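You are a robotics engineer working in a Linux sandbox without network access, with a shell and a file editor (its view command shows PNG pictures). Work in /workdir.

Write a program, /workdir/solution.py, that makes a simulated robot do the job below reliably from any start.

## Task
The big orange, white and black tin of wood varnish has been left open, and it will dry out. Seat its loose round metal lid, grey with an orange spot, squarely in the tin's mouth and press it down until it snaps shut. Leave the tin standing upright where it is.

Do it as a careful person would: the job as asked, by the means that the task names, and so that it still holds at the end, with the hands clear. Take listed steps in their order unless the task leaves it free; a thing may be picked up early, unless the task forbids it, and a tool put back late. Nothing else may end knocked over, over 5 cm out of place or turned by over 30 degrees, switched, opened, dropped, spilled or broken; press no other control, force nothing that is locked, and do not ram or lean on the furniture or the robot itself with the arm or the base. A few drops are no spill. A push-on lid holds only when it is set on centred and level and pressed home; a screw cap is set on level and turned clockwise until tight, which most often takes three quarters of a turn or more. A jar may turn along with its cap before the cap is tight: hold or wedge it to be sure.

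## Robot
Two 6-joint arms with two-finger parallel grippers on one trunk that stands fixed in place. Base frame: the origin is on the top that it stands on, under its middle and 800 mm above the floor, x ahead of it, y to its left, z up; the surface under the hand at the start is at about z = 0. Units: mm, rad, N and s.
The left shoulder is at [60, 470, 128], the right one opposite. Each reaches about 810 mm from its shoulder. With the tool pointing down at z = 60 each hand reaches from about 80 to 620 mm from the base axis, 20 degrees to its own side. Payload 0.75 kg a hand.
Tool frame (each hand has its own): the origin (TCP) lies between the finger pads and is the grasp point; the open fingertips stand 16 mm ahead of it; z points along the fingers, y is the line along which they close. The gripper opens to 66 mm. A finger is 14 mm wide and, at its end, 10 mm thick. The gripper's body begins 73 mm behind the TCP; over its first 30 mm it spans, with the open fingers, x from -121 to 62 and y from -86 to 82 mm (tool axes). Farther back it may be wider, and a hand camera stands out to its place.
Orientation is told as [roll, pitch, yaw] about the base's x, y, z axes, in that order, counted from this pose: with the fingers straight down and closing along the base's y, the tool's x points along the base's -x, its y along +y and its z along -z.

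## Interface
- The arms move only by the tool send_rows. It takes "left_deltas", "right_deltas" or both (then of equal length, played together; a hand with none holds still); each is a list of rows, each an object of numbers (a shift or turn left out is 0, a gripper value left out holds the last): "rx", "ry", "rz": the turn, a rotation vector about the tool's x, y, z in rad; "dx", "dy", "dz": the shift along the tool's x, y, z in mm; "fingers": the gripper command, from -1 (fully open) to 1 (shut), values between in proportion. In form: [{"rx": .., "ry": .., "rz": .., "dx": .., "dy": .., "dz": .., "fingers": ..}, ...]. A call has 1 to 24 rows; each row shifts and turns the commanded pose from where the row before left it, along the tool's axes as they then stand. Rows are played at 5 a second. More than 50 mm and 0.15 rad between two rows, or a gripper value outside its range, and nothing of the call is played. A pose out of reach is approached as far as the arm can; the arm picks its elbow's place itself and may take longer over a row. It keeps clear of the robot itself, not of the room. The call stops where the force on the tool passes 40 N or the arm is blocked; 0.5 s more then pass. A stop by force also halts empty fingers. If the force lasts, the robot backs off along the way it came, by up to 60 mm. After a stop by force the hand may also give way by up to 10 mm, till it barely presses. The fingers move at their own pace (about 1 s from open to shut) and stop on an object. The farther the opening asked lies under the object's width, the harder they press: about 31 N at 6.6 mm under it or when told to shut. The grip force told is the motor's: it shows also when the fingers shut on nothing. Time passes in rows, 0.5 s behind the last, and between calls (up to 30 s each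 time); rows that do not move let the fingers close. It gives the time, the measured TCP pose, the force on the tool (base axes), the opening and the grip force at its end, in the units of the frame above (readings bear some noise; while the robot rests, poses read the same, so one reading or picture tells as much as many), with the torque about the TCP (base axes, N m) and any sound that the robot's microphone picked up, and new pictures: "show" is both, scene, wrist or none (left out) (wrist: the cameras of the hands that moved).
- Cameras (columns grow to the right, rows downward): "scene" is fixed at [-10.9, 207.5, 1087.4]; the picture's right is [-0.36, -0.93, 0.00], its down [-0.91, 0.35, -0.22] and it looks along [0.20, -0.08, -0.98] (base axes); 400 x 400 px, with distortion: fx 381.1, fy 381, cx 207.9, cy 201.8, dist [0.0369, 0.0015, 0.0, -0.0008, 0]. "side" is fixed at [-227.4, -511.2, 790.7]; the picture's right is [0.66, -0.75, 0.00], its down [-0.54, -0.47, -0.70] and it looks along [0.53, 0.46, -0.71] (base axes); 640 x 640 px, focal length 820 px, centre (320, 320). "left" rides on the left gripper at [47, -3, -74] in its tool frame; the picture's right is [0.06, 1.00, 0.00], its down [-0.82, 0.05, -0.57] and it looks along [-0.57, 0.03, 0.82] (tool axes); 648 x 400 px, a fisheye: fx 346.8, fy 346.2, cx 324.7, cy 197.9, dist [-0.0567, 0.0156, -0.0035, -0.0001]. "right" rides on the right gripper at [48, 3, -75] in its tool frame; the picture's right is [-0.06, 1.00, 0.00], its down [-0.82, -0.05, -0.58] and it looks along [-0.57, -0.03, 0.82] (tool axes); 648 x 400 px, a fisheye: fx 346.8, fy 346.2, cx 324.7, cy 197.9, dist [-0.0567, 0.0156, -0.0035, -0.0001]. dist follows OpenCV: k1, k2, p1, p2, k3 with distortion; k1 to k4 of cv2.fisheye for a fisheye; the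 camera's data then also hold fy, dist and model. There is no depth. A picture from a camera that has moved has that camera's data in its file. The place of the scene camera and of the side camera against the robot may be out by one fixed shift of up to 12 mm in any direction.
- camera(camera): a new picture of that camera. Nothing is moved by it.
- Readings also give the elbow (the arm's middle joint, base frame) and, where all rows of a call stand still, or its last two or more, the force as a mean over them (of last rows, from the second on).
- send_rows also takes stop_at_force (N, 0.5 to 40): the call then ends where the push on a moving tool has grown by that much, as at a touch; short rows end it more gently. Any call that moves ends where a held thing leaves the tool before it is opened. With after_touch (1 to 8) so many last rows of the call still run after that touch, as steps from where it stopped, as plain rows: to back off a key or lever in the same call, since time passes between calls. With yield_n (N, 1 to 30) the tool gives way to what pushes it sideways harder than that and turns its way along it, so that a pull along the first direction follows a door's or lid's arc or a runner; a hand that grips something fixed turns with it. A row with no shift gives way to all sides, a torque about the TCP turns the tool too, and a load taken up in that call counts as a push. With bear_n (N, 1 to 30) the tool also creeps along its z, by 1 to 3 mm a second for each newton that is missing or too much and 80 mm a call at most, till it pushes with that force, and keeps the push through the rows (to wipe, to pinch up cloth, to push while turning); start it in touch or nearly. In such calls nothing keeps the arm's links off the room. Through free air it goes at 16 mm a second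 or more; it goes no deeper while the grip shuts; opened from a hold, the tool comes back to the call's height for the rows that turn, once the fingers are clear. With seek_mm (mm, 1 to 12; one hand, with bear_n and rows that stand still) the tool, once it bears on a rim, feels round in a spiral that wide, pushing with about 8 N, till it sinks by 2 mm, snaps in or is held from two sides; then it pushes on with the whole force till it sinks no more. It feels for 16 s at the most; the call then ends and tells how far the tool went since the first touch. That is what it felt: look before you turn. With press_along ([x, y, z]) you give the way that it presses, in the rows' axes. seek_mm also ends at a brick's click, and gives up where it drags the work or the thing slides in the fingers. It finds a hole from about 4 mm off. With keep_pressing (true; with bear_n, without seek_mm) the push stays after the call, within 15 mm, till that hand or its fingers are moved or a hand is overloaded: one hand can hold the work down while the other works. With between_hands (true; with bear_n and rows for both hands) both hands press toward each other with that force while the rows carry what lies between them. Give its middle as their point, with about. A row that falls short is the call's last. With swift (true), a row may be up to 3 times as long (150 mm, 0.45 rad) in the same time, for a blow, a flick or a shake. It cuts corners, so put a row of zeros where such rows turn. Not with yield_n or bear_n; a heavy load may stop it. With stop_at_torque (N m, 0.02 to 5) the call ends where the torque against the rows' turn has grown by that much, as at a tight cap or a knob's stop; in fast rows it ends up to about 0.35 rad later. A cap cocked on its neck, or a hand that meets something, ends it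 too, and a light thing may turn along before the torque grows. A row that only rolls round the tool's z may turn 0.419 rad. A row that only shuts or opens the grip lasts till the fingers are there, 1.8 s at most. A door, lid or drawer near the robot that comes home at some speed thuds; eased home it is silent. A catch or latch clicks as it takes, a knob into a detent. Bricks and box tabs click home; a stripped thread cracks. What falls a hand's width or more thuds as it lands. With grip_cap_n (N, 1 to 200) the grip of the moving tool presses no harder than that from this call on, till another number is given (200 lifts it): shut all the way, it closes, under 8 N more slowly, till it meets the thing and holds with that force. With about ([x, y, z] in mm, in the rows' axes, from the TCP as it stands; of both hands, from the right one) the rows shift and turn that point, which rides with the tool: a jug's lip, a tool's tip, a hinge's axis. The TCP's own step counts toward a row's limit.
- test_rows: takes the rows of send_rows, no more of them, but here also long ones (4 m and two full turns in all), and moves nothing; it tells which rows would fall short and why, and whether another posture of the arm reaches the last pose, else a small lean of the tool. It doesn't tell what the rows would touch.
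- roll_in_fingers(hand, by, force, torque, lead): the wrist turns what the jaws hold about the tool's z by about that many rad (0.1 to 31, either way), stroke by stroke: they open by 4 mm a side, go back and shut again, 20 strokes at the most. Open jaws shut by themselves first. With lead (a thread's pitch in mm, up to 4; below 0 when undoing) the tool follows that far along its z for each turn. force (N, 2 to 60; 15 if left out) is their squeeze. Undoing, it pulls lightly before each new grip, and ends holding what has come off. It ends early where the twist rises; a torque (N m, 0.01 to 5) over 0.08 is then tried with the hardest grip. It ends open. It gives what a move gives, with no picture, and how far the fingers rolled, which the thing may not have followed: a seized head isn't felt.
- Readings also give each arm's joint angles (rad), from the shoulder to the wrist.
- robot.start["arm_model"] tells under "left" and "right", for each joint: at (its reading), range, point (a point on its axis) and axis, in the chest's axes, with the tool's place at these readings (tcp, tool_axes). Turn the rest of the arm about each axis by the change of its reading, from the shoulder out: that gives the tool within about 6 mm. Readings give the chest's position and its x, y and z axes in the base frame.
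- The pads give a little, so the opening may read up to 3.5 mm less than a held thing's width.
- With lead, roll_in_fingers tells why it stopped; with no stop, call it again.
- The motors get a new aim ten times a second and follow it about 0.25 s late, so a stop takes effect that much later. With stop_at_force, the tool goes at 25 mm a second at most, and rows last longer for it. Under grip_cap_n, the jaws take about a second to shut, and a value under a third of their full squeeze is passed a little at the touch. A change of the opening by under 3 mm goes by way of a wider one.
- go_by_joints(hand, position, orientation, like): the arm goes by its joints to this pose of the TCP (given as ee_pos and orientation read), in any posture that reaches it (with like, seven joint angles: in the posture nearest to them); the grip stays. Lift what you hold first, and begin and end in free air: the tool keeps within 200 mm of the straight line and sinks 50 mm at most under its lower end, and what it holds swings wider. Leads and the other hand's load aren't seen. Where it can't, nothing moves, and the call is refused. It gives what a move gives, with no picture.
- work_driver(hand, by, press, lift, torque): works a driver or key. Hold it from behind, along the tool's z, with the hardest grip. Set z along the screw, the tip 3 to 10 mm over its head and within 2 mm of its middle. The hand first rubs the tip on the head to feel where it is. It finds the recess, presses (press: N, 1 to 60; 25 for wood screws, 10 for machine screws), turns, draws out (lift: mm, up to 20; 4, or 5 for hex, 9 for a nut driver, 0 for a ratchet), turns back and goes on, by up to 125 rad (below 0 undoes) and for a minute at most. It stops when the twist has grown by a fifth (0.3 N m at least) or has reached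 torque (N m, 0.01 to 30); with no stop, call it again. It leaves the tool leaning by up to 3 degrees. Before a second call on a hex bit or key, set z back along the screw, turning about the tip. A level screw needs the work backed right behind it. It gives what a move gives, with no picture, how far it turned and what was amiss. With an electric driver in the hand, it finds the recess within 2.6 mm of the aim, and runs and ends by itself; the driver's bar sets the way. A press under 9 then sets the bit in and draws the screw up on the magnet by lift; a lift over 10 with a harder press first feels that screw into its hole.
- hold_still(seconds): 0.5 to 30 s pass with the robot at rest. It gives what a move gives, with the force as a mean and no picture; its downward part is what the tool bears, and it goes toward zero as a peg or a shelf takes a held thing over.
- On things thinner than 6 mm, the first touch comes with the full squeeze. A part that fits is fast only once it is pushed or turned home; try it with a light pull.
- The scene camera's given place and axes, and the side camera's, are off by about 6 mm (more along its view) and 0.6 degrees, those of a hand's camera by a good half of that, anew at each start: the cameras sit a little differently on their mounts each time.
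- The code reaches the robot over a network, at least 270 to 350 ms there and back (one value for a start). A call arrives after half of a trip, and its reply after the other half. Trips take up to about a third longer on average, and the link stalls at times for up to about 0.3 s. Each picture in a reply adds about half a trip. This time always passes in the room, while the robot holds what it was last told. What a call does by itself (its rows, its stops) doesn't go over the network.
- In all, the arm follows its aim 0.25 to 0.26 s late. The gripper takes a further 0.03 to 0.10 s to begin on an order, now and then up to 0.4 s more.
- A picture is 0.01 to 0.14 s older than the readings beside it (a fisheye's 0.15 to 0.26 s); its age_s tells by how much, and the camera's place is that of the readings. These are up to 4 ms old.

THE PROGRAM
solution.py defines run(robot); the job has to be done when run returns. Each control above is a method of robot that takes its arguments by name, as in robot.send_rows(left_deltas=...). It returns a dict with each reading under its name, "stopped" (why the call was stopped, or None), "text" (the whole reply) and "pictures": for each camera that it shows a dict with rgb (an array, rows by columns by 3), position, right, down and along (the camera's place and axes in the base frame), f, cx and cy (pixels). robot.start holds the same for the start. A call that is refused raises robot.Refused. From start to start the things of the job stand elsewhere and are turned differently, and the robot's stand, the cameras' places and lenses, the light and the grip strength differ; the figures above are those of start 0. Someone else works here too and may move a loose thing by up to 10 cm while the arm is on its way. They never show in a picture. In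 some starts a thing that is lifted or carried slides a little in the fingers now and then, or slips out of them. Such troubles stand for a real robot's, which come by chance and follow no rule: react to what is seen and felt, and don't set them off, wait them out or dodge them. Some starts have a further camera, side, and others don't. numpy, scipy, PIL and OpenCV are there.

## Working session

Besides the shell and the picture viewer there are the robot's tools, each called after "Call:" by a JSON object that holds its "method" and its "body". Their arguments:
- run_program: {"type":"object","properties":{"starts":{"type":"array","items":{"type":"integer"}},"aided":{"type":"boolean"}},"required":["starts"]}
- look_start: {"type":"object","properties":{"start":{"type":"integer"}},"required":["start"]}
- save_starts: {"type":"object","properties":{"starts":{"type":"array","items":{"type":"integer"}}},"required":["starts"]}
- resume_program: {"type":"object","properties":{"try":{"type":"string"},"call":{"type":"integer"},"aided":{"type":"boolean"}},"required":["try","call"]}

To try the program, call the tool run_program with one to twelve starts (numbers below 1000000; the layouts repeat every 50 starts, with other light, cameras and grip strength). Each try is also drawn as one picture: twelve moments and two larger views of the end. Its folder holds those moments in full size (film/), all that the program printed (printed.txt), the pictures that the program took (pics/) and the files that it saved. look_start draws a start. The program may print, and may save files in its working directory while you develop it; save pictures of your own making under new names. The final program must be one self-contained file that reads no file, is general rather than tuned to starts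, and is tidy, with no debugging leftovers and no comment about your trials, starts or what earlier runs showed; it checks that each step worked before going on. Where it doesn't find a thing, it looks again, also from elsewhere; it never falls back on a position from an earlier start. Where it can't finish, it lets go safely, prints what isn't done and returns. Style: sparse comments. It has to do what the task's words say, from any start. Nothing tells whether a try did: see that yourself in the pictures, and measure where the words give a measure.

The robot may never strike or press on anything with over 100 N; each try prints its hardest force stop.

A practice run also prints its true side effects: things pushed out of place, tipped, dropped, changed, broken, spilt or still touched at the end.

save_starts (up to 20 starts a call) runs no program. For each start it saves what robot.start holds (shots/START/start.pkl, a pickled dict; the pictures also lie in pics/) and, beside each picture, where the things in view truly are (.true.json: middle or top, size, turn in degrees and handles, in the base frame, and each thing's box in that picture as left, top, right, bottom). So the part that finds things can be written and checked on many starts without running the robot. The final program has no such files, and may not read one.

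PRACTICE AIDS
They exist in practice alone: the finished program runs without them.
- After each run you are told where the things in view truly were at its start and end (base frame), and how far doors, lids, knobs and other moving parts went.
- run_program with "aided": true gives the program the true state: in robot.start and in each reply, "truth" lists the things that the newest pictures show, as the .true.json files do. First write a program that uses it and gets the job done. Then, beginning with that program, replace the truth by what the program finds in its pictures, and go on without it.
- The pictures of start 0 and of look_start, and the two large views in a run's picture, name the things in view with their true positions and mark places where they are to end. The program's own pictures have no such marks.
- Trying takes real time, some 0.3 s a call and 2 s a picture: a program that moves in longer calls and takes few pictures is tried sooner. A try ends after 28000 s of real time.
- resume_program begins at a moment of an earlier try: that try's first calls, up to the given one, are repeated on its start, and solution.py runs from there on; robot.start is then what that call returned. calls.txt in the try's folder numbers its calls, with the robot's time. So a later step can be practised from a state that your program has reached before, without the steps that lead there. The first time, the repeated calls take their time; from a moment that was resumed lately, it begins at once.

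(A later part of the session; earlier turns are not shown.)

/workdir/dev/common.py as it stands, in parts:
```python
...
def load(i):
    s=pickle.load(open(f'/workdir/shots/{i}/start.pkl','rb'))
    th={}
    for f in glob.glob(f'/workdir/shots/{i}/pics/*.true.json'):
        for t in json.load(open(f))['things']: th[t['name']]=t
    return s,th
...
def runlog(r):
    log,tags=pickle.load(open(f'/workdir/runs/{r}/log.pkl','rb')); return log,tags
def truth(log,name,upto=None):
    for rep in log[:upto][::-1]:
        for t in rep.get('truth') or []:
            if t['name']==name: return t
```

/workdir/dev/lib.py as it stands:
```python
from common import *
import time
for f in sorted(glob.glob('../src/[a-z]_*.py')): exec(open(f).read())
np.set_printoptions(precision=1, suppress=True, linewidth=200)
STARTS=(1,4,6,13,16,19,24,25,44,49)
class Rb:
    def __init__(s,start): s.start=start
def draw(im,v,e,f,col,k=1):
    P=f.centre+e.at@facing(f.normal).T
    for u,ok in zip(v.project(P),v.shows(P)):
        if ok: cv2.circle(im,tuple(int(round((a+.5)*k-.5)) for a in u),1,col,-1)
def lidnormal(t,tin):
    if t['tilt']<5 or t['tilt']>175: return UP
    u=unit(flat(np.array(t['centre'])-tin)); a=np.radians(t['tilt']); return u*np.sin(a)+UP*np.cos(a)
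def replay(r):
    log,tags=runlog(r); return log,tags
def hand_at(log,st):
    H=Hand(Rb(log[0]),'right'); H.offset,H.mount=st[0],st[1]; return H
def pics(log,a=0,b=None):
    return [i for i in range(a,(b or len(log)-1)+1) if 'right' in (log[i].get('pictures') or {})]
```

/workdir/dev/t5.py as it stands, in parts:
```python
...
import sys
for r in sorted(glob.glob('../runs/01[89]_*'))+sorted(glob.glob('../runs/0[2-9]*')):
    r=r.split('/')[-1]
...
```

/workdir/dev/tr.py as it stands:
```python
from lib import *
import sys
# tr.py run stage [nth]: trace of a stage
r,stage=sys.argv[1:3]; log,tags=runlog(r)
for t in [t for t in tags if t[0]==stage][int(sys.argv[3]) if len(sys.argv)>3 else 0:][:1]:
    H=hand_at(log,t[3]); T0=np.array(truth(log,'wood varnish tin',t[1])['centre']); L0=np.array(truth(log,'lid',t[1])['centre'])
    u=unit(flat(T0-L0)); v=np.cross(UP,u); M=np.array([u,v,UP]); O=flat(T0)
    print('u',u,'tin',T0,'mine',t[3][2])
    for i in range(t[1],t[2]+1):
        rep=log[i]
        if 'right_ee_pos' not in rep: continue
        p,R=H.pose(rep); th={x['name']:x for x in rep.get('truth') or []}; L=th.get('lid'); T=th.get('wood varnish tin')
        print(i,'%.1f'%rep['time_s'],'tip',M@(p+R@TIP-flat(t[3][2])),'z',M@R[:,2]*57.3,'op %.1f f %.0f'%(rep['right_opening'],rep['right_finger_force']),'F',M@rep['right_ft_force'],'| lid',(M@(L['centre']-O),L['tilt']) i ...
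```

Call:
{"method": "run_program", "body": {"starts": [22,5,24,37,12,25], "aided": true}}

```text
start 22: the program ran to its end; ended at 109 s after 42 calls; force stops 1, the hardest at 41 N; side effects: none; picture: runs/021_start22/film.png
truly, at the start (base frame, mm): wood varnish tin middle [178.0, -172.0, 59.0], turned -93.0 degrees; lid of the green paint middle [270.0, 95.0, 45.0], turned 180.0 degrees; lid of the blue paint middle [350.0, 95.0, 45.0], turned 180.0 degrees; lid middle [200.0, -155.0, 119.0], turned 180.0 degrees; pot of green paint middle [270.0, 95.0, 24.0], turned 180.0 degrees; pot of blue paint middle [350.0, 95.0, 24.0], turned 180.0 degrees; lid of the red paint middle [430.0, 95.0, 45.0], turned 180.0 degrees; pot of red paint middle [430.0, 95.0, 24.0], turned 180.0 degrees; rinsing glass middle [265.0, 205.0, 46.0], turned 180.0 degrees; stirring stick middle [480.0, 45.0, 2.0], turned -4.0 degrees; red elbow wire middle [557.0, -102.0, 147.0]; green elbow wire middle [557.0, -100.0, 142.0]; teach arm upper link middle [563.0, -92.0, 127.0], turned to -0.0 degrees (shut 0.0, open 60.0); red art brush middle [425.0, 165.0, 5.0], turned 3.0 degrees; teach arm fore link middle [554.0, -117.0, 90.0], turned to 0.0 degrees (shut 0.0, open 100.0); teach arm hand middle [549.0, -101.0, 38.0], turned to 0.0 degrees (shut 0.0, open 110.0)
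truly, at the end (base frame, mm): wood varnish tin middle [178.0, -172.0, 59.0], turned -93.0 degrees; model table middle [310.0, 325.0, 51.0], turned 172.0 degrees; paint mixing cup middle [260.0, 435.0, 23.0], turned -180.0 degrees; beeswax block middle [275.0, 540.0, 11.0], turned -85.0 degrees; plywood offcut middle [410.0, 495.0, 5.0], turned -145.0 degrees; plywood offcut middle [385.0, 550.0, 5.0], turned 160.0 degrees; model stool middle [480.0, 290.0, 38.0], turned -168.0 degrees; lid middle [181.0, -170.0, 119.0], turned 178.0 degrees; sponge middle [275.0, 655.0, 16.0]; small wooden chair middle [627.0, -531.0, 165.0], turned 174.0 degrees; rinsing glass middle [265.0, 205.0, 46.0], turned 180.0 degrees; battery charger middle [520.0, 550.0, 14.0], turned -90.0 degrees; sanding block middle [425.0, 660.0, 15.0], turned -176.0 degrees; turntable plate middle [624.0, -541.0, 72.0], turned to 0.0 degrees (shut 0.0, open 90.0); blue art brush middle [430.0, 205.0, 5.0], turned -3.0 degrees; red art brush middle [425.0, 165.0, 5.0], turned 3.0 degrees
truly, parts that move: teach arm upper link turns from 0 (shut) to 60 (open) degrees: -0 at the start, -0 to -0 on the way, -0 at the end; teach arm fore link turns from 0 (shut) to 100 (open) degrees: 0 at the start, 0 to 0 on the way, 0 at the end; teach arm hand turns from 0 (shut) to 110 (open) degrees: 0 at the start, 0 to 0 on the way, 0 at the end; turntable plate turns from 0 (shut) to 90 (open) degrees: 0 at the start, 0 to 0 on the way, 0 at the end; teach arm swivel turns from 0 (shut) to -45 (open) degrees: -0 at the start, -0 to -0 on the way, -0 at the end
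STOP 27 stopped in row 4 (right hand): the force on the tool passed its limit at 41 N (the readings are from
Setback: the arm was stopped: stopped in row 4 (right hand): the force on the tool passed its limit at 41 N (the readings are from after the stop); the commanded pose is now the measured one
The lid is shut, and the tin stands where it stood.
nudg pres pres

start 5: the program ran to its end; ended at 43 s after 12 calls; force stops 2, the hardest at 40 N; side effects: none; picture: runs/021_start5/film.png
truly, at the start (base frame, mm): wood varnish tin middle [181.0, 38.0, 59.0], turned -139.0 degrees; lid of the blue paint middle [350.0, 195.0, 45.0], turned 180.0 degrees; lid of the green paint middle [270.0, 195.0, 45.0], turned 180.0 degrees; lid of the red paint middle [430.0, 195.0, 45.0], turned 180.0 degrees; pot of blue paint middle [350.0, 195.0, 24.0], turned 180.0 degrees; pot of green paint middle [270.0, 195.0, 24.0], turned 180.0 degrees; pot of red paint middle [430.0, 195.0, 24.0], turned 180.0 degrees; lid middle [214.0, -25.0, 49.0], turned -159.0 degrees; rinsing glass middle [265.0, 305.0, 46.0], turned 180.0 degrees; stirring stick middle [480.0, 145.0, 2.0], turned -4.0 degrees; red elbow wire middle [557.0, -2.0, 147.0]; green elbow wire middle [557.0, -1.0, 142.0]; teach arm upper link middle [563.0, 8.0, 127.0], turned to -0.0 degrees (shut 0.0, open 60.0); red art brush middle [425.0, 265.0, 5.0], turned 3.0 degrees; teach arm fore link middle [554.0, -18.0, 90.0], turned to 0.0 degrees (shut 0.0, open 100.0); blue art brush middle [430.0, 305.0, 5.0], turned -3.0 degrees
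truly, at the end (base frame, mm): wood varnish tin middle [181.0, 38.0, 59.0], turned -139.0 degrees; small wooden chair middle [627.0, -431.0, 165.0], turned 174.0 degrees; sponge middle [275.0, 755.0, 16.0]; sanding block middle [425.0, 760.0, 15.0], turned -176.0 degrees; beeswax block middle [275.0, 640.0, 11.0], turned -85.0 degrees; turntable plate middle [623.0, -441.0, 72.0], turned to 0.0 degrees (shut 0.0, open 90.0); plywood offcut middle [385.0, 650.0, 5.0], turned 160.0 degrees; plywood offcut middle [410.0, 595.0, 5.0], turned -145.0 degrees; paint mixing cup middle [260.0, 535.0, 23.0], turned 180.0 degrees
truly, parts that move: teach arm upper link turns from 0 (shut) to 60 (open) degrees: -0 at the start, -0 to -0 on the way, -0 at the end; teach arm fore link turns from 0 (shut) to 100 (open) degrees: 0 at the start, 0 to 0 on the way, 0 at the end; teach arm hand turns from 0 (shut) to 110 (open) degrees: 0 at the start, 0 to 0 on the way, 0 at the end; teach arm swivel turns from 0 (shut) to -45 (open) degrees: -0 at the start, -0 to -0 on the way, -0 at the end; turntable plate turns from 0 (shut) to 90 (open) degrees: 0 at the start, 0 to 0 on the way, 0 at the end
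Setback: no way to look
Setback: the arm was stopped: out of reach
STOP 9 stopped in row 2 (left hand): the force on the tool passed its limit at 40 N (the readings are from 
Setback: the arm was stopped: stopped in row 2 (left hand): the force on the tool passed its limit at 40 N (the readings are from after the stop); the commanded pose is now the measured one
STOP 10 stopped in row 2 (left hand): the force on the tool passed its limit at 40 N (the readings are from 
Setback: the arm was stopped: stopped in row 2 (left hand): the force on the tool passed its limit at 40 N (the readings are from after the stop); the commanded pose is now the measured one
Not done: the lid is not shut on the tin.

start 24: the program ran to its end; ended at 179 s after 67 calls; force stops 0; side effects: none; picture: runs/021_start24/film.png
truly, at the start (base frame, mm): wood varnish tin middle [197.0, -225.0, 59.0], turned 13.0 degrees; model table middle [310.0, 375.0, 51.0], turned 172.0 degrees; model stool middle [480.0, 340.0, 38.0], turned -168.0 degrees; plywood offcut middle [410.0, 545.0, 5.0], turned -145.0 degrees; paint mixing cup middle [260.0, 485.0, 23.0], turned -180.0 degrees; plywood offcut middle [385.0, 600.0, 5.0], turned 160.0 degrees; beeswax block middle [275.0, 590.0, 11.0], turned -85.0 degrees; battery charger middle [520.0, 600.0, 14.0], turned -90.0 degrees; small wooden chair middle [627.0, -481.0, 165.0], turned 174.0 degrees; blue art brush middle [430.0, 255.0, 5.0], turned -3.0 degrees; rinsing glass middle [265.0, 255.0, 46.0], turned 180.0 degrees; sanding block middle [425.0, 710.0, 15.0], turned -176.0 degrees; charging lead middle [602.0, 360.0, 2.0]; sponge middle [275.0, 705.0, 16.0]; red art brush middle [425.0, 215.0, 5.0], turned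 3.0 degrees; turntable plate middle [624.0, -491.0, 72.0], turned to 0.0 degrees (shut 0.0, open 90.0)
truly, at the end (base frame, mm): wood varnish tin middle [200.0, -225.0, 59.0], turned 8.0 degrees; model table middle [310.0, 375.0, 51.0], turned 172.0 degrees; paint mixing cup middle [260.0, 485.0, 23.0], turned -180.0 degrees; lid middle [200.0, -225.0, 119.0], turned -80.0 degrees; model stool middle [480.0, 340.0, 38.0], turned -168.0 degrees; beeswax block middle [275.0, 590.0, 11.0], turned -85.0 degrees; plywood offcut middle [410.0, 545.0, 5.0], turned -145.0 degrees; rinsing glass middle [265.0, 255.0, 46.0], turned 180.0 degrees; plywood offcut middle [385.0, 600.0, 5.0], turned 160.0 degrees; small wooden chair middle [627.0, -481.0, 165.0], turned 174.0 degrees; blue art brush middle [430.0, 255.0, 5.0], turned -3.0 degrees; sponge middle [275.0, 705.0, 16.0]; turntable plate middle [624.0, -491.0, 72.0], turned to 0.0 degrees (shut 0.0, open 90.0); battery charger middle [520.0, 600.0, 14.0], turned -90.0 degrees; lid of the green paint middle [270.0, 145.0, 45.0], turned 180.0 degrees; lid of the blue paint middle [350.0, 145.0, 45.0], turned 180.0 degrees
truly, parts that move: turntable plate turns from 0 (shut) to 90 (open) degrees: 0 at the start, 0 to 0 on the way, 0 at the end; teach arm fore link turns from 0 (shut) to 100 (open) degrees: 0 at the start, 0 to 0 on the way, 0 at the end; teach arm upper link turns from 0 (shut) to 60 (open) degrees: -0 at the start, -0 to -0 on the way, -0 at the end; teach arm hand turns from 0 (shut) to 110 (open) degrees: 0 at the start, 0 to 0 on the way, 0 at the end
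The lid is shut, and the tin stands where it stood.
rais lay nudg pres nudg

start 37: the program ran to its end; ended at 210 s after 80 calls; force stops 0; side effects: none; picture: runs/021_start37/film.png
truly, at the start (base frame, mm): wood varnish tin middle [143.0, -37.0, 59.0], turned -175.0 degrees; lid middle [288.0, -70.0, 2.0], turned -28.0 degrees; lid of the green paint middle [270.0, 195.0, 45.0], turned 180.0 degrees; lid of the blue paint middle [350.0, 195.0, 45.0], turned 180.0 degrees; pot of green paint middle [270.0, 195.0, 24.0], turned 180.0 degrees; pot of blue paint middle [350.0, 195.0, 24.0], turned 180.0 degrees; lid of the red paint middle [430.0, 195.0, 45.0], turned 180.0 degrees; teach arm upper link middle [563.0, 8.0, 127.0], turned to -0.0 degrees (shut 0.0, open 60.0); teach arm fore link middle [554.0, -17.0, 90.0], turned to 0.0 degrees (shut 0.0, open 100.0); pot of red paint middle [430.0, 195.0, 24.0], turned 180.0 degrees; stirring stick middle [480.0, 145.0, 2.0], turned -4.0 degrees; teach arm hand middle [549.0, -1.0, 38.0], turned to 0.0 degrees (shut 0.0, open 110.0); teach arm swivel middle [587.0, 33.0, 85.0], turned to -0.0 degrees (shut 0.0, open -45.0); rinsing glass middle [265.0, 305.0, 46.0], turned 180.0 degrees; red art brush middle [425.0, 265.0, 5.0], turned 3.0 degrees; yellow signal wire middle [619.0, -8.0, 68.0]
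truly, at the end (base frame, mm): wood varnish tin middle [122.0, -29.0, 59.0], turned -177.0 degrees; model table middle [310.0, 425.0, 51.0], turned 172.0 degrees; paint mixing cup middle [260.0, 535.0, 23.0], turned -180.0 degrees; model stool middle [480.0, 390.0, 38.0], turned -168.0 degrees; rinsing glass middle [265.0, 305.0, 46.0], turned 180.0 degrees; beeswax block middle [275.0, 640.0, 11.0], turned -85.0 degrees; small wooden chair middle [627.0, -431.0, 165.0], turned 174.0 degrees; blue art brush middle [430.0, 305.0, 5.0], turned -3.0 degrees; lid of the green paint middle [270.0, 195.0, 45.0], turned 180.0 degrees; lid of the blue paint middle [350.0, 195.0, 45.0], turned 180.0 degrees; red art brush middle [425.0, 265.0, 5.0], turned 3.0 degrees; lid of the red paint middle [430.0, 195.0, 45.0], turned 180.0 degrees; pot of green paint middle [270.0, 195.0, 24.0], turned 180.0 degrees; pot of blue paint middle [350.0, 195.0, 24.0], turned 180.0 degrees; turntable plate middle [624.0, -441.0, 72.0], turned to 0.0 degrees (shut 0.0, open 90.0); pot of red paint middle [430.0, 195.0, 24.0], turned 180.0 degrees
truly, parts that move: teach arm upper link turns from 0 (shut) to 60 (open) degrees: -0 at the start, -0 to -0 on the way, -0 at the end; teach arm fore link turns from 0 (shut) to 100 (open) degrees: 0 at the start, 0 to 0 on the way, 0 at the end; teach arm hand turns from 0 (shut) to 110 (open) degrees: 0 at the start, 0 to 0 on the way, 0 at the end; teach arm swivel turns from 0 (shut) to -45 (open) degrees: -0 at the start, -0 to -0 on the way, -0 at the end; turntable plate turns from 0 (shut) to 90 (open) degrees: 0 at the start, 0 to 0 on the way, 0 at the end
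Setback: no way to push at the rim
Setback: no way to push at the rim
Setback: no way to push at the rim
Setback: no way to push at the rim
The lid is shut. Not done: the tin may stand a little off its place.
drag rais lay nudg nudg pres nudg nudg nudg nudg

start 12: the program ran to its end; ended at 352 s after 146 calls; force stops 2, the hardest at 41 N; side effects: none; picture: runs/021_start12/film.png
truly, at the start (base frame, mm): wood varnish tin middle [62.0, -122.0, 59.0], turned -81.0 degrees; plywood offcut middle [410.0, 495.0, 5.0], turned -145.0 degrees; model table middle [310.0, 325.0, 51.0], turned 172.0 degrees; plywood offcut middle [385.0, 550.0, 5.0], turned 160.0 degrees; paint mixing cup middle [260.0, 435.0, 23.0], turned -180.0 degrees; beeswax block middle [275.0, 540.0, 11.0], turned -85.0 degrees; battery charger middle [520.0, 550.0, 14.0], turned -90.0 degrees; model stool middle [480.0, 290.0, 38.0], turned -168.0 degrees; sanding block middle [425.0, 660.0, 15.0], turned -176.0 degrees; sponge middle [275.0, 655.0, 16.0]; charging lead middle [602.0, 310.0, 2.0]; blue art brush middle [430.0, 205.0, 5.0], turned -3.0 degrees; rinsing glass middle [265.0, 205.0, 46.0], turned 180.0 degrees; red art brush middle [425.0, 165.0, 5.0], turned 3.0 degrees; small wooden chair middle [627.0, -531.0, 165.0], turned 174.0 degrees; lid of the red paint middle [430.0, 95.0, 45.0], turned 180.0 degrees
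truly, at the end (base frame, mm): wood varnish tin middle [27.0, -99.0, 59.0], turned -79.0 degrees; model table middle [310.0, 325.0, 51.0], turned 172.0 degrees; paint mixing cup middle [260.0, 435.0, 23.0], turned -180.0 degrees; beeswax block middle [275.0, 540.0, 11.0], turned -85.0 degrees; plywood offcut middle [410.0, 495.0, 5.0], turned -145.0 degrees; plywood offcut middle [385.0, 550.0, 5.0], turned 160.0 degrees; model stool middle [480.0, 290.0, 38.0], turned -168.0 degrees; small wooden chair middle [627.0, -531.0, 165.0], turned 174.0 degrees; sponge middle [275.0, 655.0, 16.0]; rinsing glass middle [265.0, 205.0, 46.0], turned 180.0 degrees; battery charger middle [520.0, 550.0, 14.0], turned -90.0 degrees; sanding block middle [425.0, 660.0, 15.0], turned -176.0 degrees; turntable plate middle [624.0, -541.0, 72.0], turned to 0.0 degrees (shut 0.0, open 90.0); blue art brush middle [430.0, 205.0, 5.0], turned -3.0 degrees; red art brush middle [425.0, 165.0, 5.0], turned 3.0 degrees; lid of the green paint middle [270.0, 95.0, 45.0], turned 180.0 degrees
truly, parts that move: turntable plate turns from 0 (shut) to 90 (open) degrees: 0 at the start, 0 to 0 on the way, 0 at the end; teach arm fore link turns from 0 (shut) to 100 (open) degrees: 0 at the start, 0 to 0 on the way, 0 at the end; teach arm hand turns from 0 (shut) to 110 (open) degrees: 0 at the start, 0 to 0 on the way, 0 at the end; teach arm upper link turns from 0 (shut) to 60 (open) degrees: -0 at the start, -0 to -0 on the way, -0 at the end
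STOP 70 stopped in row 4 (right hand): the force on the tool passed its limit at 40 N (the readings are from
Setback: the arm was stopped: stopped in row 4 (right hand): the force on the tool passed its limit at 40 N (the readings are from after the stop); the commanded pose is now the measured one
STOP 81 stopped in row 4 (right hand): the force on the tool passed its limit at 41 N (the readings are from
Setback: the arm was stopped: stopped in row 4 (right hand): the force on the tool passed its limit at 41 N (the readings are from after the stop); the commanded pose is now the measured one
Setback: no way to push at the rim
Setback: no way to push at the rim
The lid is shut. Not done: the tin may stand a little off its place.
drag rais lay nudg pres pres nudg nudg nudg nudg nudg nudg nudg pres nudg nudg

start 25: the program ran to its end; ended at 153 s after 54 calls; force stops 0; side effects: none; picture: runs/021_start25/film.png
truly, at the start (base frame, mm): wood varnish tin middle [115.0, -180.0, 59.0], turned -104.0 degrees; plywood offcut middle [410.0, 445.0, 5.0], turned -145.0 degrees; plywood offcut middle [385.0, 500.0, 5.0], turned 160.0 degrees; battery charger middle [520.0, 500.0, 14.0], turned -90.0 degrees; beeswax block middle [275.0, 490.0, 11.0], turned -85.0 degrees; model table middle [310.0, 275.0, 51.0], turned 172.0 degrees; sanding block middle [425.0, 610.0, 15.0], turned -176.0 degrees; paint mixing cup middle [260.0, 385.0, 23.0], turned -180.0 degrees; sponge middle [275.0, 605.0, 16.0]; model stool middle [480.0, 240.0, 38.0], turned -168.0 degrees; battery charger plug middle [628.0, 615.0, 78.0], turned -90.0 degrees; battery charger cord middle [574.0, 592.0, 11.0]; lid middle [176.0, -167.0, 51.0], turned 127.0 degrees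; charging lead middle [602.0, 260.0, 2.0]; small wooden chair middle [627.0, -581.0, 165.0], turned 174.0 degrees; teach arm fore link middle [554.0, -167.0, 90.0], turned to 0.0 degrees (shut 0.0, open 100.0)
truly, at the end (base frame, mm): wood varnish tin middle [116.0, -181.0, 59.0], turned -104.0 degrees; model table middle [310.0, 275.0, 51.0], turned 172.0 degrees; paint mixing cup middle [260.0, 385.0, 23.0], turned -180.0 degrees; beeswax block middle [275.0, 490.0, 11.0], turned -85.0 degrees; plywood offcut middle [385.0, 500.0, 5.0], turned 160.0 degrees; plywood offcut middle [410.0, 445.0, 5.0], turned -145.0 degrees; sponge middle [275.0, 605.0, 16.0]; sanding block middle [425.0, 610.0, 15.0], turned -176.0 degrees; battery charger middle [520.0, 500.0, 14.0], turned -90.0 degrees; small wooden chair middle [627.0, -581.0, 165.0], turned 174.0 degrees; model stool middle [480.0, 240.0, 38.0], turned -168.0 degrees; lid middle [116.0, -181.0, 119.0], turned -130.0 degrees; rinsing glass middle [265.0, 155.0, 46.0], turned 180.0 degrees; turntable plate middle [624.0, -591.0, 72.0], turned to 0.0 degrees (shut 0.0, open 90.0); battery charger plug middle [628.0, 615.0, 78.0], turned -90.0 degrees; battery charger cord middle [574.0, 592.0, 11.0]
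truly, parts that move: teach arm fore link turns from 0 (shut) to 100 (open) degrees: 0 at the start, 0 to 0 on the way, 0 at the end; teach arm upper link turns from 0 (shut) to 60 (open) degrees: -0 at the start, -0 to -0 on the way, -0 at the end; turntable plate turns from 0 (shut) to 90 (open) degrees: 0 at the start, 0 to 0 on the way, 0 at the end; teach arm hand turns from 0 (shut) to 110 (open) degrees: 0 at the start, 0 to 0 on the way, 0 at the end
The lid is shut, and the tin stands where it stood.
take lay nudg pres
```

```bash
cd /workdir/dev; for r in 22 12 37; do echo == $r; cat ../runs/021_start$r/stages.txt | cut -c1-110; done; python3 tr.py 021_start22 press 0;  python3 tr.py 021_start22 press 1; python3 tr.py 021_start22 nudge 0
```

```text
== 22
prepare 9 off [ 0.  -0.1 -0.7 -1.4  0.4 -3.7]
survey 10 F [ 21.3  17.1 120. ] t1 home [-0.3  1.7] | [ 22.  17. 119.] t0
look_close 11 fix [ 0.7 -1.   3.7] 0.94
nudge 15 
survey 17 F [  1.1   1.5 120. ] t3 home [ 0.8 -0.3] | [  3.   1. 119.] t0
look_close 18 fix [-0.5  1.   4.8] 0.83
STOP 27 stopped in row 4 (right hand): the force on the tool passed its limit at 41 N (the readings are from
press 27 
HEARD 28 snap
survey 29 F [  2.4   2.1 120. ] t2 home [0.4 0.7] | [  3.   2. 119.] t0
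look_close 30 fix [-0.7  1.4  4.5] 0.90
press 39 
survey 41 F [  2.5   2.1 120. ] t2 home [0.2 1.3] | [  3.   2. 119.] t0
== 12
prepare 9 off [-0.  -0.6 -0.7  2.7  1.1  1.3]
survey 10 F [137.7 -30.9   3. ] t0 home [-0.7  0.2] | [138. -33.   2.] t0
look_close 11 fix [2.1 1.2 2.5] 0.95
drag 19 
survey 22 F [110.2 -24.5   3. ] t0 home [0.2 0.8] | [111. -26.   2.] t0
look_close 24 fix [2.3 2.3 0.8] 0.84
raise_flat 38 open 2.7
lay 47 
survey 50 F [ 12.8 -14.  120. ] t3 home [-20.1   3.2] | [ 14. -16. 119.] t0
look_close 55 fix [-0.2 -0.7  2.1] 0.92
nudge 59 
survey 61 F [  0.3  -3.6 120. ] t3 home [-20.9   1.5] | [  1.  -6. 119.] t0
look_close 62 fix [0.4 0.1 3.1] 0.90
STOP 70 stopped in row 4 (right hand): the force on the tool passed its limit at 40 N (the readings are from
press 70 
survey 72 F [  0.9  -2.8 120. ] t2 home [-20.9   1.5] | [  2.  -5. 119.] t0
look_close 73 fix [-0.   0.3  3.1] 0.90
STOP 81 stopped in row 4 (right hand): the force on the tool passed its limit at 41 N (the readings are from
press 81 
HEARD 82 snap
survey 83 F [  5.1  -9.2 120. ] t2 home [-24.9   9. ] | [  2.  -4. 119.] t0
look_close 84 fix [0.  0.9 3.4] 0.88
nudge 88 
survey 90 F [  5.   -9.3 120. ] t2 home [-27.2  14. ] | [  1.  -4. 119.] t0
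look_close 91 fix [-0.1  0.6  3. ] 0.89
nudge 95 
survey 97 F [  3.7 -10.  120. ] t2 home [-29.   18.1] | [  2.  -4. 119.] t0
look_close 98 fix [-0.1  0.6  3. ] 0.89
nudge 102 
survey 104 F [  7.6  -7.4 120. ] t2 home [-35.7  20.1] | [  2.  -4. 119.] t0
look_close 105 fix [0.2 0.5 3.2] 0.90
nudge 109 
survey 111 F [  8.4  -5.5 120. ] t3 home [-39.9  21.9] | [  2.  -4. 119.] t0
look_close 112 fix [-0.1  1.   3.2] 0.91
nudge 116 
survey 118 F [  8.5  -5.4 120. ] t2 home [-41.8  23.7] | [  3.  -4. 119.] t0
look_close 119 fix [-0.   0.4  2.9] 0.90
nudge 123 
survey 125 F [  8.8  -4.3 120. ] t2 home [-42.4  22.5] | [  2.  -4. 119.] t0
look_close 126 fix [0.2 0.6 2.9] 0.91
nudge 130 
survey 132 F [  1.2  -2.  120. ] t2 home [-35.2  20. ] | [  2.  -4. 119.] t0
look_close 133 fix [-0.1  0.7  3.1] 0.91
press 141 
survey 143 F [  8.2  -5.3 120. ] t2 home [-42.3  23.3] | [  2.  -4. 119.] t0
nudge 143 
survey 144 F [  7.9  -6.4 120. ] t2 home [-41.8  24.5] | [  2.  -4. 119.] t0
nudge 144 
== 37
prepare 8 off [-0.  -0.  -0.6 -1.7 -1.   1. ]
survey 9 B [143.8 -34.8   3. ] t0 home [-0.1  0.1] | [145. -33.   2.] t180
look_close 10 fix [-0.1 -0.6 -1.3] 0.89
drag 17 
survey 19 B [119.4  -9.7   3. ] t0 home [0.1 0. ] | [120.  -8.   2.] t180
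look_close 20 fix [ 1.4  1.6 -1.1] 0.88
raise_flat 34 open 2.3
lay 44 
survey 47 F [ 18.1 -13.5 120. ] t2 home [-18.8  -1.9] | [ 20. -15. 119.] t0
look_close 48 fix [0.9 0.2 2. ] 0.88
nudge 52 
survey 54 F [  5.1 -10.2 120. ] t2 home [-22.3   5.2] | [  3.  -5. 119.] t0
look_close 56 fix [ 3.5 -0.3  2.9] 0.89
nudge 60 
survey 63 F [ -0.3   0.4 120. ] t4 home [-20.8   6.2] | [  1.   0. 119.] t0
look_close 64 fix [-0.   0.2  4.3] 0.78
HEARD 72 snap
press 73 
survey 75 F [  0.2   0.6 120. ] t1 home [-22.2   6.1] | [  0.   0. 119.] t0
nudge 75 
survey 76 F [  0.3   0.6 120. ] t3 home [-22.5   6.2] | [  0.   0. 119.] t0
nudge 76 
survey 77 F [ -0.3   0.4 120. ] t3 home [-21.6   6.1] | [  0.   0. 119.] t0
nudge 77 
survey 78 F [ -0.1   0.6 120. ] t2 home [-21.8   6.7] | [  0.   0. 119.] t0
nudge 78 
u [-0.9 -0.3  0. ] tin [ 178. -172.   59.] mine [ 181.  -173.1  117. ]
18 64.3 tip [ -0.4  -1.4 238.9] z [  0.    0.2 -57.3] op 0.0 f 18 F [ -9.4 -10.1   5.8] | lid (array([ -3.2,   0. , 119. ]), 0) tin (array([ 0.,  0., 59.]), 0)
19 67.1 tip [ -1.   -0.6 132.6] z [  0.    0.2 -57.3] op 0.0 f 18 F [-0.3  0.8  5.8] | lid (array([ -3.2,   0. , 119. ]), 0) tin (array([ 0.,  0., 59.]), 0)
20 68.2 tip [ -1.6  -1.1 130.6] z [  0.    0.2 -57.3] op 0.0 f 19 F [-0.3  0.2  7.7] | lid (array([ -3.2,   0. , 119. ]), 0) tin (array([ 0.,  0., 59.]), 0)
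21 69.2 tip [ -1.8  -1.7 128.5] z [  0.    0.2 -57.3] op 0.0 f 18 F [0.3 0.2 5.7] | lid (array([ -3.2,   0. , 119. ]), 0) tin (array([ 0.,  0., 59.]), 0)
22 70.2 tip [ -1.6  -1.8 126. ] z [ -0.1   0.2 -57.3] op 0.0 f 18 F [-1.9  0.2  6.4] | lid (array([ -3.2,   0. , 119. ]), 0) tin (array([ 0.,  0., 59.]), 0)
23 71.2 tip [ -1.3  -2.  124.5] z [ -0.1   0.1 -57.3] op 0.0 f 17 F [ 0.4 -0.7  8.5] | lid (array([ -3.2,   0. , 119. ]), 0) tin (array([ 0.,  0., 59.]), 0)
24 72.3 tip [ -1.3  -2.  124.3] z [ -0.1   0.1 -57.3] op 0.0 f 18 F [ 0.6  0.6 12.7] | lid (array([ -3.2,   0. , 119. ]), 0) tin (array([ 0.,  0., 59.]), 0)
25 73.3 tip [ -1.4  -2.2 124.2] z [ -0.2  -0.  -57.3] op 0.0 f 18 F [-1.6  0.1 19.6] | lid (array([ -3.2,   0. , 119. ]), 0) tin (array([ 0.,  0., 59.]), 0)
26 75.5 tip [ -1.8  -2.6 124. ] z [ -0.7  -0.7 -57.3] op 0.0 f 18 F [ 0.8  1.8 36.1] | lid (array([ -3.2,   0. , 119. ]), 0) tin (array([ 0.,  0., 59.]), 0)
27 77.1 tip [ -3.1  -3.6 124.7] z [ -1.4  -1.2 -57.3] op 0.0 f 0 F [0.  0.1 0.4] | lid (array([ -4.4,  -0.6, 119. ]), 0) tin (array([ 0.,  0., 59.]), 0)
u [-0.8 -0.6  0. ] tin [ 178. -172.   59.] mine [ 180.6 -172.   117. ]
30 85.8 tip [ -3.9  -0.6 239.4] z [ -0.4  -0.1 -57.3] op 0.0 f 18 F [ 8.9  7.  -5.8] | lid (array([ -3.6,   0. , 119. ]), 0) tin (array([ 0.,  0., 59.]), 0)
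31 88.7 tip [ -2.2  -1.6 133.7] z [  0.5   0.4 -57.3] op 0.0 f 18 F [0.  0.9 5.9] | lid (array([ -3.6,   0. , 119. ]), 0) tin (array([ 0.,  0., 59.]), 0)
32 89.7 tip [ -2.7  -2.1 130.7] z [  0.2   0.2 -57.3] op 0.0 f 18 F [-1.5  0.3  5.8] | lid (array([ -3.6,   0. , 119. ]), 0) tin (array([ 0.,  0., 59.]), 0)
33 90.8 tip [ -2.5  -2.3 129.1] z [  0.2   0.2 -57.3] op 0.0 f 18 F [-2.3 -0.2  5.4] | lid (array([ -3.6,   0. , 119. ]), 0) tin (array([ 0.,  0., 59.]), 0)
34 91.8 tip [ -2.7  -2.8 126.4] z [  0.2   0.2 -57.3] op 0.0 f 18 F [-0.4 -0.3  6.1] | lid (array([ -3.6,   0. , 119. ]), 0) tin (array([ 0.,  0., 59.]), 0)
35 92.9 tip [ -2.4  -2.7 124.6] z [  0.2   0.2 -57.3] op 0.0 f 18 F [-0.2  1.1  6.1] | lid (array([ -3.6,   0. , 119. ]), 0) tin (array([ 0.,  0., 59.]), 0)
36 93.9 tip [ -2.4  -2.7 124.4] z [  0.2   0.2 -57.3] op 0.0 f 18 F [-0.4 -0.  11.8] | lid (array([ -3.6,   0. , 119. ]), 0) tin (array([ 0.,  0., 59.]), 0)
37 95.0 tip [ -2.4  -2.7 124.2] z [  0.    0.1 -57.3] op 0.0 f 18 F [-4.1 -2.3 19.8] | lid (array([ -3.6,   0. , 119. ]), 0) tin (array([ 0.,  0., 59.]), 0)
38 97.3 tip [ -2.5  -3.  124.1] z [ -1.   -0.5 -57.3] op 0.0 f 18 F [-0.9 -0.6 34.2] | lid (array([ -3.6,   0. , 119. ]), 0) tin (array([ 0.,  0., 59.]), 0)
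39 99.3 tip [ -3.3  -3.7 148.8] z [ -0.3  -0.2 -57.3] op 0.0 f 18 F [-1.5 -0.8 -8.3] | lid (array([ -3.6,   0. , 119. ]), 0) tin (array([ 0.,  0., 59.]), 0)
u [-0.8 -0.6  0. ] tin [ 178. -172.   59.] mine [ 180. -171.  117.]
11 46.8 tip [-28.6   0.7 228.9] z [  0.4   0.3 -57.3] op 66.0 f 0 F [10.6  6.3 -7.8] | lid (array([-27.8,  -0. , 119. ]), 0) tin (array([ 0.,  0., 59.]), 0)
12 48.8 tip [-93.7   0.  154.8] z [  0.2   0.2 -57.3] op 66.0 f 0 F [12.4  4.2 -2.4] | lid (array([-27.8,  -0. , 119. ]), 0) tin (array([ 0.,  0., 59.]), 0)
13 50.7 tip [-92.8   0.5 108.6] z [ -0.    0.1 -57.3] op 66.0 f 0 F [-1.1 -1.1  5.2] | lid (array([-27.8,  -0. , 119. ]), 0) tin (array([ 0.,  0., 59.]), 0)
14 54.8 tip [-47.    1.  108.8] z [  0.2   0.1 -57.3] op 66.0 f 0 F [-14.3  -6.   -0.1] | lid (array([ -3.,   1., 119.]), 0) tin (array([ 0.,  0., 59.]), 0)
15 56.4 tip [-61.7   0.6 109. ] z [  0.1  -0.1 -57.3] op 66.0 f 0 F [10.7  4.2 -3.6] | lid (array([ -3.,   1., 119.]), 0) tin (array([ 0.,  0., 59.]), 0)
```

View /workdir/runs/021_start5/film.png

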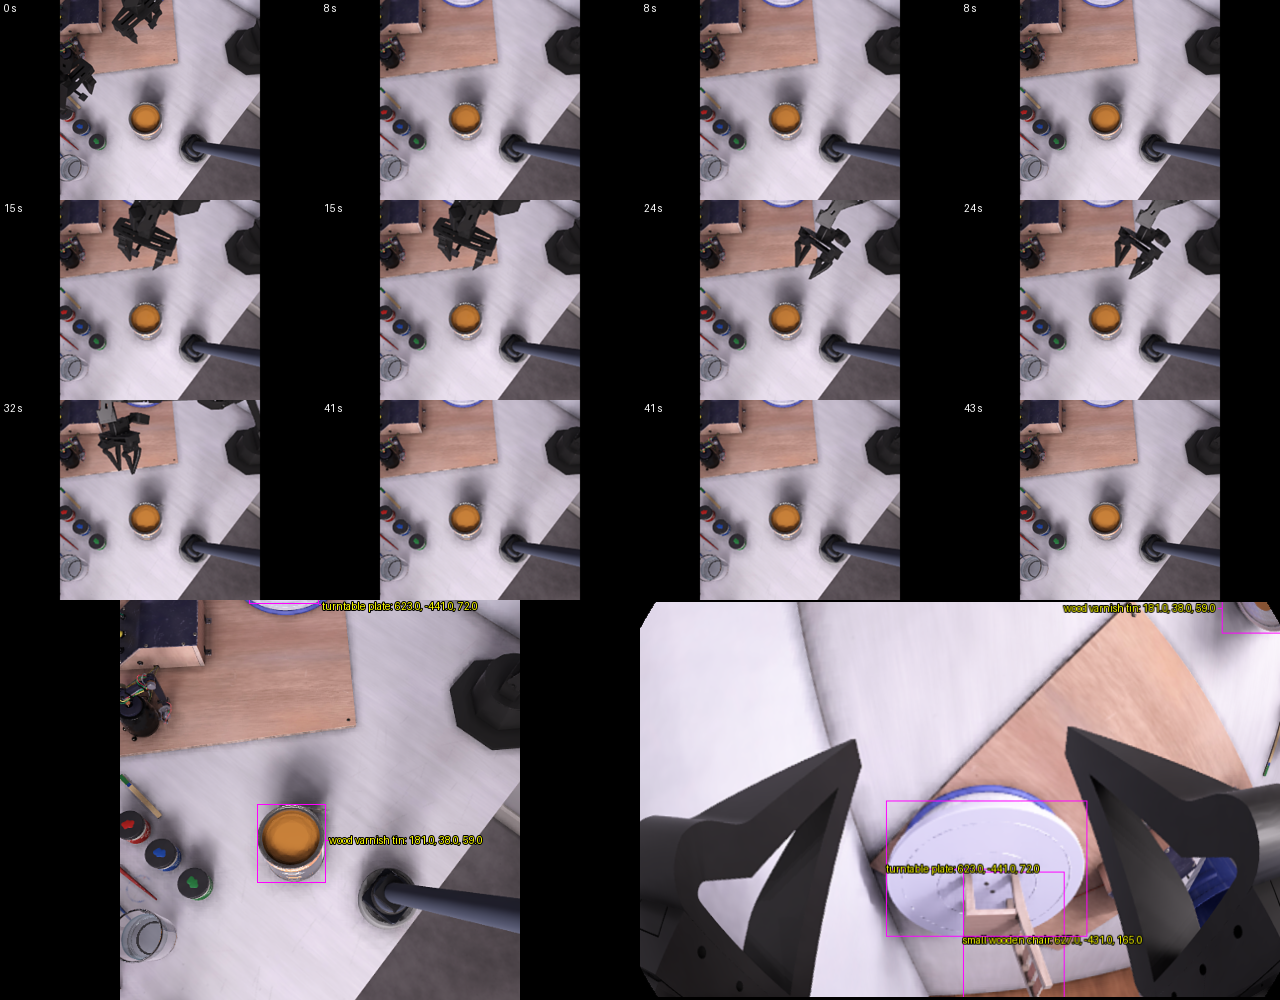

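```bash
cd /workdir/dev && cat > t7.py <<'EOF'
from lib import *
for r in sorted(glob.glob('../runs/01[89]_*'))+sorted(glob.glob('../runs/0[2-9]*')):
    r=r.split('/')[-1]
    try: log,tags=runlog(r)
    except Exception: continue
    for i,rep in enumerate(log):
        if rep.get('heard'):
            print(r,i,repr(rep['heard']),[t[0] for t in tags if t[1]<=i<=t[2]])
            for j in range(i-3,i+2):
                L=truth(log,'lid',j+1); T=truth(log,'wood varnish tin',j+1)
                print('   ',j,'%.1f'%log[j]['time_s'],np.array(L['centre'])-T['centre'],L['tilt'],L['yaw'],'F',np.array(log[j].get('right_ft_force')),'z',log[j].get('right_ee_pos',[0,0,0])[2],(log[j].get('stopped') or '')[:20])
EOF
python3 t7.py; python3 - <<'EOF'
import pickle
log,tags=pickle.load(open('/workdir/runs/021_start22/log.pkl','rb'))
for i in (27,28): print([l for l in log[i]['text'].split('\n') if not l.startswith(('left_','chest'))])
print([t for t in log[29]['truth'] if t['name'] in('lid','wood varnish tin')])
EOF
```

```text
018_start44 22 'snap' ['press']
    19 67.8 [ 2. -2. 60.] 0 179.0 F [0.6 3.1 6.9] z 139.6 
    20 68.9 [ 2. -2. 60.] 0 179.0 F [0.4 2.1 6.3] z 137.1 
    21 69.9 [ 2. -2. 60.] 0 179.0 F [ 2.4  3.  12.7] z 135.9 
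    22 71.0 [ 2. -1. 60.] 0 179.0 F [ 3.7  6.9 18.1] z 135.8 
    23 72.0 [ 0. -1. 60.] 0 179.0 F [ 1.8  6.  21.9] z 136.2 
019_start18 45 'snap' ['centre']
    42 118.9 [ 6. -5. 60.] 0 154.0 F [ 1.1  1.2 -7. ] z 271.0 
    43 124.4 [ 6. -5. 60.] 0 154.0 F [0.  1.8 6. ] z 170.0 
    44 126.4 [ 6. -5. 60.] 0 154.0 F [1.8 1.4 6.5] z 120.8 
    45 129.0 [ 1.  0. 60.] 0 154.0 F [  1.5 -12.9  -4.2] z 120.9 
    46 130.6 [ 1.  0. 60.] 0 154.0 F [ 0.6 10.4  0.3] z 123.6 
019_start7 55 'snap' ['press']
    52 139.9 [ 0. -1. 60.] 0 -174.0 F [1.  1.4 5.3] z 137.3 
    53 141.0 [ 0. -1. 60.] 0 -174.0 F [0.3 0.3 7.7] z 135.7 
    54 142.0 [ 0. -1. 60.] 0 -174.0 F [ 0.   3.  15.1] z 135.2 
    55 143.7 [ 0. -1. 60.] 0 -174.0 F [-2.8  2.6 26.3] z 135.2 
    56 145.7 [ 0.  0. 60.] 0 -174.0 F [-1.4  0.3 -9.1] z 158.8 
020_start14 50 'snap' ['press']
    47 157.8 [ 2. -1. 60.] 0 174.0 F [-1.2  1.3  5.6] z 138.7 
    48 158.9 [ 2. -1. 60.] 0 174.0 F [0.5 0.5 6.2] z 136.8 
    49 159.9 [ 2. -1. 60.] 0 174.0 F [-1.2  0.3 11.8] z 136.5 
    50 162.0 [ 2. -1. 60.] 0 174.0 F [ 0.  -1.6 33.1] z 135.9 
    51 164.1 [ 0.  0. 60.] 0 174.0 F [ 1.1  1.5 -6.8] z 164.6 
020_start18 45 'snap' ['nudge']
    42 119.2 [ 26. -13.  60.] 0 159.0 F [0.  1.6 7.2] z 193.5 
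    43 122.2 [ 26. -13.  60.] 0 159.0 F [1.3 1.3 6.2] z 170.4 
    44 124.4 [ 26. -13.  60.] 0 159.0 F [-0.9  1.4  6.1] z 121.6 
    45 128.5 [ 1. -1. 60.] 0 156.0 F [  2.4 -11.4  -2.1] z 121.3 
    46 130.1 [ 1. -1. 60.] 0 156.0 F [ 1.7 11.7  0. ] z 122.7 
020_start4 62 'snap' ['press']
    59 165.3 [ 2.  0. 60.] 0 -120.0 F [-0.7  0.5  6.9] z 137.9 
    60 166.4 [ 2.  0. 60.] 0 -120.0 F [0.6 1.6 5.6] z 135.5 
    61 167.4 [ 2.  0. 60.] 0 -120.0 F [-0.4  2.8 14.7] z 134.8 
    62 169.7 [ 2.  0. 60.] 0 -120.0 F [-0.8  1.  32.4] z 134.7 
    63 171.8 [ 0.  0. 60.] 0 -120.0 F [-0.2  1.  -9.7] z 161.1 
021_start12 82 'snap' []
    79 202.5 [ 2. -5. 60.] 0 151.0 F [ 0.8  5.2 15.5] z 133.3 
    80 204.8 [ 2. -4. 60.] 0 151.0 F [ 0.5  0.3 33.1] z 133.1 
    81 206.4 [ 2. -4. 60.] 0 151.0 F [ 0.5 -1.7 -1.5] z 133.8 stopped in row 4 (ri
    82 208.4 [ 2. -4. 60.] 0 151.0 F [ 1.4  0.7 -9.6] z 178.2 
    83 210.8 [ 2. -4. 60.] 0 151.0 F [-0.2  3.3 -4.2] z 269.3 
021_start22 28 'snap' []
    25 73.3 [ 3.  1. 60.] 0 178.0 F [ 1.6  0.4 19.6] z 137.1 
    26 75.5 [ 3.  1. 60.] 0 178.0 F [-0.2 -2.  36.1] z 136.9 
    27 77.1 [ 4.  2. 60.] 0 178.0 F [ 0.  -0.1  0.4] z 137.6 stopped in row 4 (ri
    28 79.3 [ 3.  2. 60.] 0 178.0 F [ 2.2  3.2 -6.6] z 182.7 
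    29 82.2 [ 3.  2. 60.] 0 178.0 F [-0.1  2.6 -7.2] z 274.5 
021_start24 53 'snap' ['press']
    50 138.6 [-1.  0. 60.] 0 -80.0 F [ 1.5 -0.2  6.1] z 138.8 
    51 139.6 [-1.  0. 60.] 0 -80.0 F [0.4 0.7 5.6] z 137.1 
    52 140.6 [-1.  0. 60.] 0 -80.0 F [ 0.   1.  11.8] z 136.4 
    53 141.7 [-1.  0. 60.] 0 -80.0 F [ 0.8  1.9 18.7] z 136.2 
    54 143.8 [-1.  0. 60.] 0 -80.0 F [-3.  -1.9 37. ] z 136.0 
021_start25 49 'snap' ['press']
    46 135.8 [ 0.  0. 60.] 0 -130.0 F [0.6 1.4 6.8] z 141.5 
    47 136.8 [ 0.  0. 60.] 0 -130.0 F [-0.2  0.8  7. ] z 139.0 
    48 137.8 [ 0.  0. 60.] 0 -130.0 F [-0.2  1.8  8.9] z 137.6 
    49 138.8 [ 0.  0. 60.] 0 -130.0 F [ 0.5  3.2 17.1] z 137.4 
    50 140.9 [ 0.  1. 60.] 0 -130.0 F [-2.1  0.2 35.4] z 137.2 
021_start37 72 'snap' ['press']
    69 185.2 [ 1.  0. 60.] 0 -37.0 F [0.4 3.7 6.4] z 138.5 
    70 186.2 [ 1.  0. 60.] 0 -37.0 F [ 0.1  6.8 11.6] z 137.1 
    71 187.2 [ 1.  0. 60.] 0 -37.0 F [ 0.9  9.9 18.2] z 137.0 
    72 189.9 [ 1.  0. 60.] 0 -37.0 F [ 0.5  5.7 30.3] z 136.7 
    73 192.2 [ 0.  0. 60.] 0 -37.0 F [-1.2 -4.8 -8.6] z 163.4 
['time_s: 77.1', 'right_ee_pos: [181.1, -169.6, 137.6]', 'right_orientation: [0.028, 0.009, -0.072]', 'right_ft_force: [0.0, -0.1, 0.4]', 'right_torque: [0.25, -0.01, -0.02]', 'right_opening: 0.0', 'right_finger_force: 0.1', 'right_joint angles: [1.176, -0.084, 0.0, 1.976, 0.019, 1.227, 1.243]', 'right_elbow: [74.2, -438.7, 431.1]', "right joints allow a turn about the tool's z of: [1.745, -4.189]", 'stops so far: 1, the hardest at 41 N', 'stopped in row 4 (right hand): the force on the tool passed its limit at 41 N (the readings are from after the stop); the commanded pose is now the measured one']
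['time_s: 79.3', 'right_ee_pos: [179.5, -169.0, 182.7]', 'right_orientation: [0.04, 0.019, -0.071]', 'right_ft_force: [2.2, 3.2, -6.6]', 'right_torque: [0.3, -0.16, -0.01]', 'right_opening: 0.0', 'right_finger_force: 0.1', 'right_joint angles: [1.173, -0.124, 0.0, 1.864, 0.033, 1.37, 1.237]', 'right_elbow: [67.2, -452.5, 430.8]', "right joints allow a turn about the tool's z of: [1.745, -4.189]", 'heard: snap', 'stops so far: 1, the hardest at 41 N']
[{'name': 'wood varnish tin', 'centre': [178.0, -172.0, 59.0], 'size': [106.0, 106.0, 117.0], 'yaw': -93.0, 'tilt': 0, 'foot_top_z': [0.0, 117.0]}, {'name': 'lid', 'centre': [181.0, -170.0, 119.0], 'size': [105.0, 105.0, 4.0], 'yaw': 178.0, 'tilt': 0, 'foot_top_z': [117.0, 121.0]}]
```

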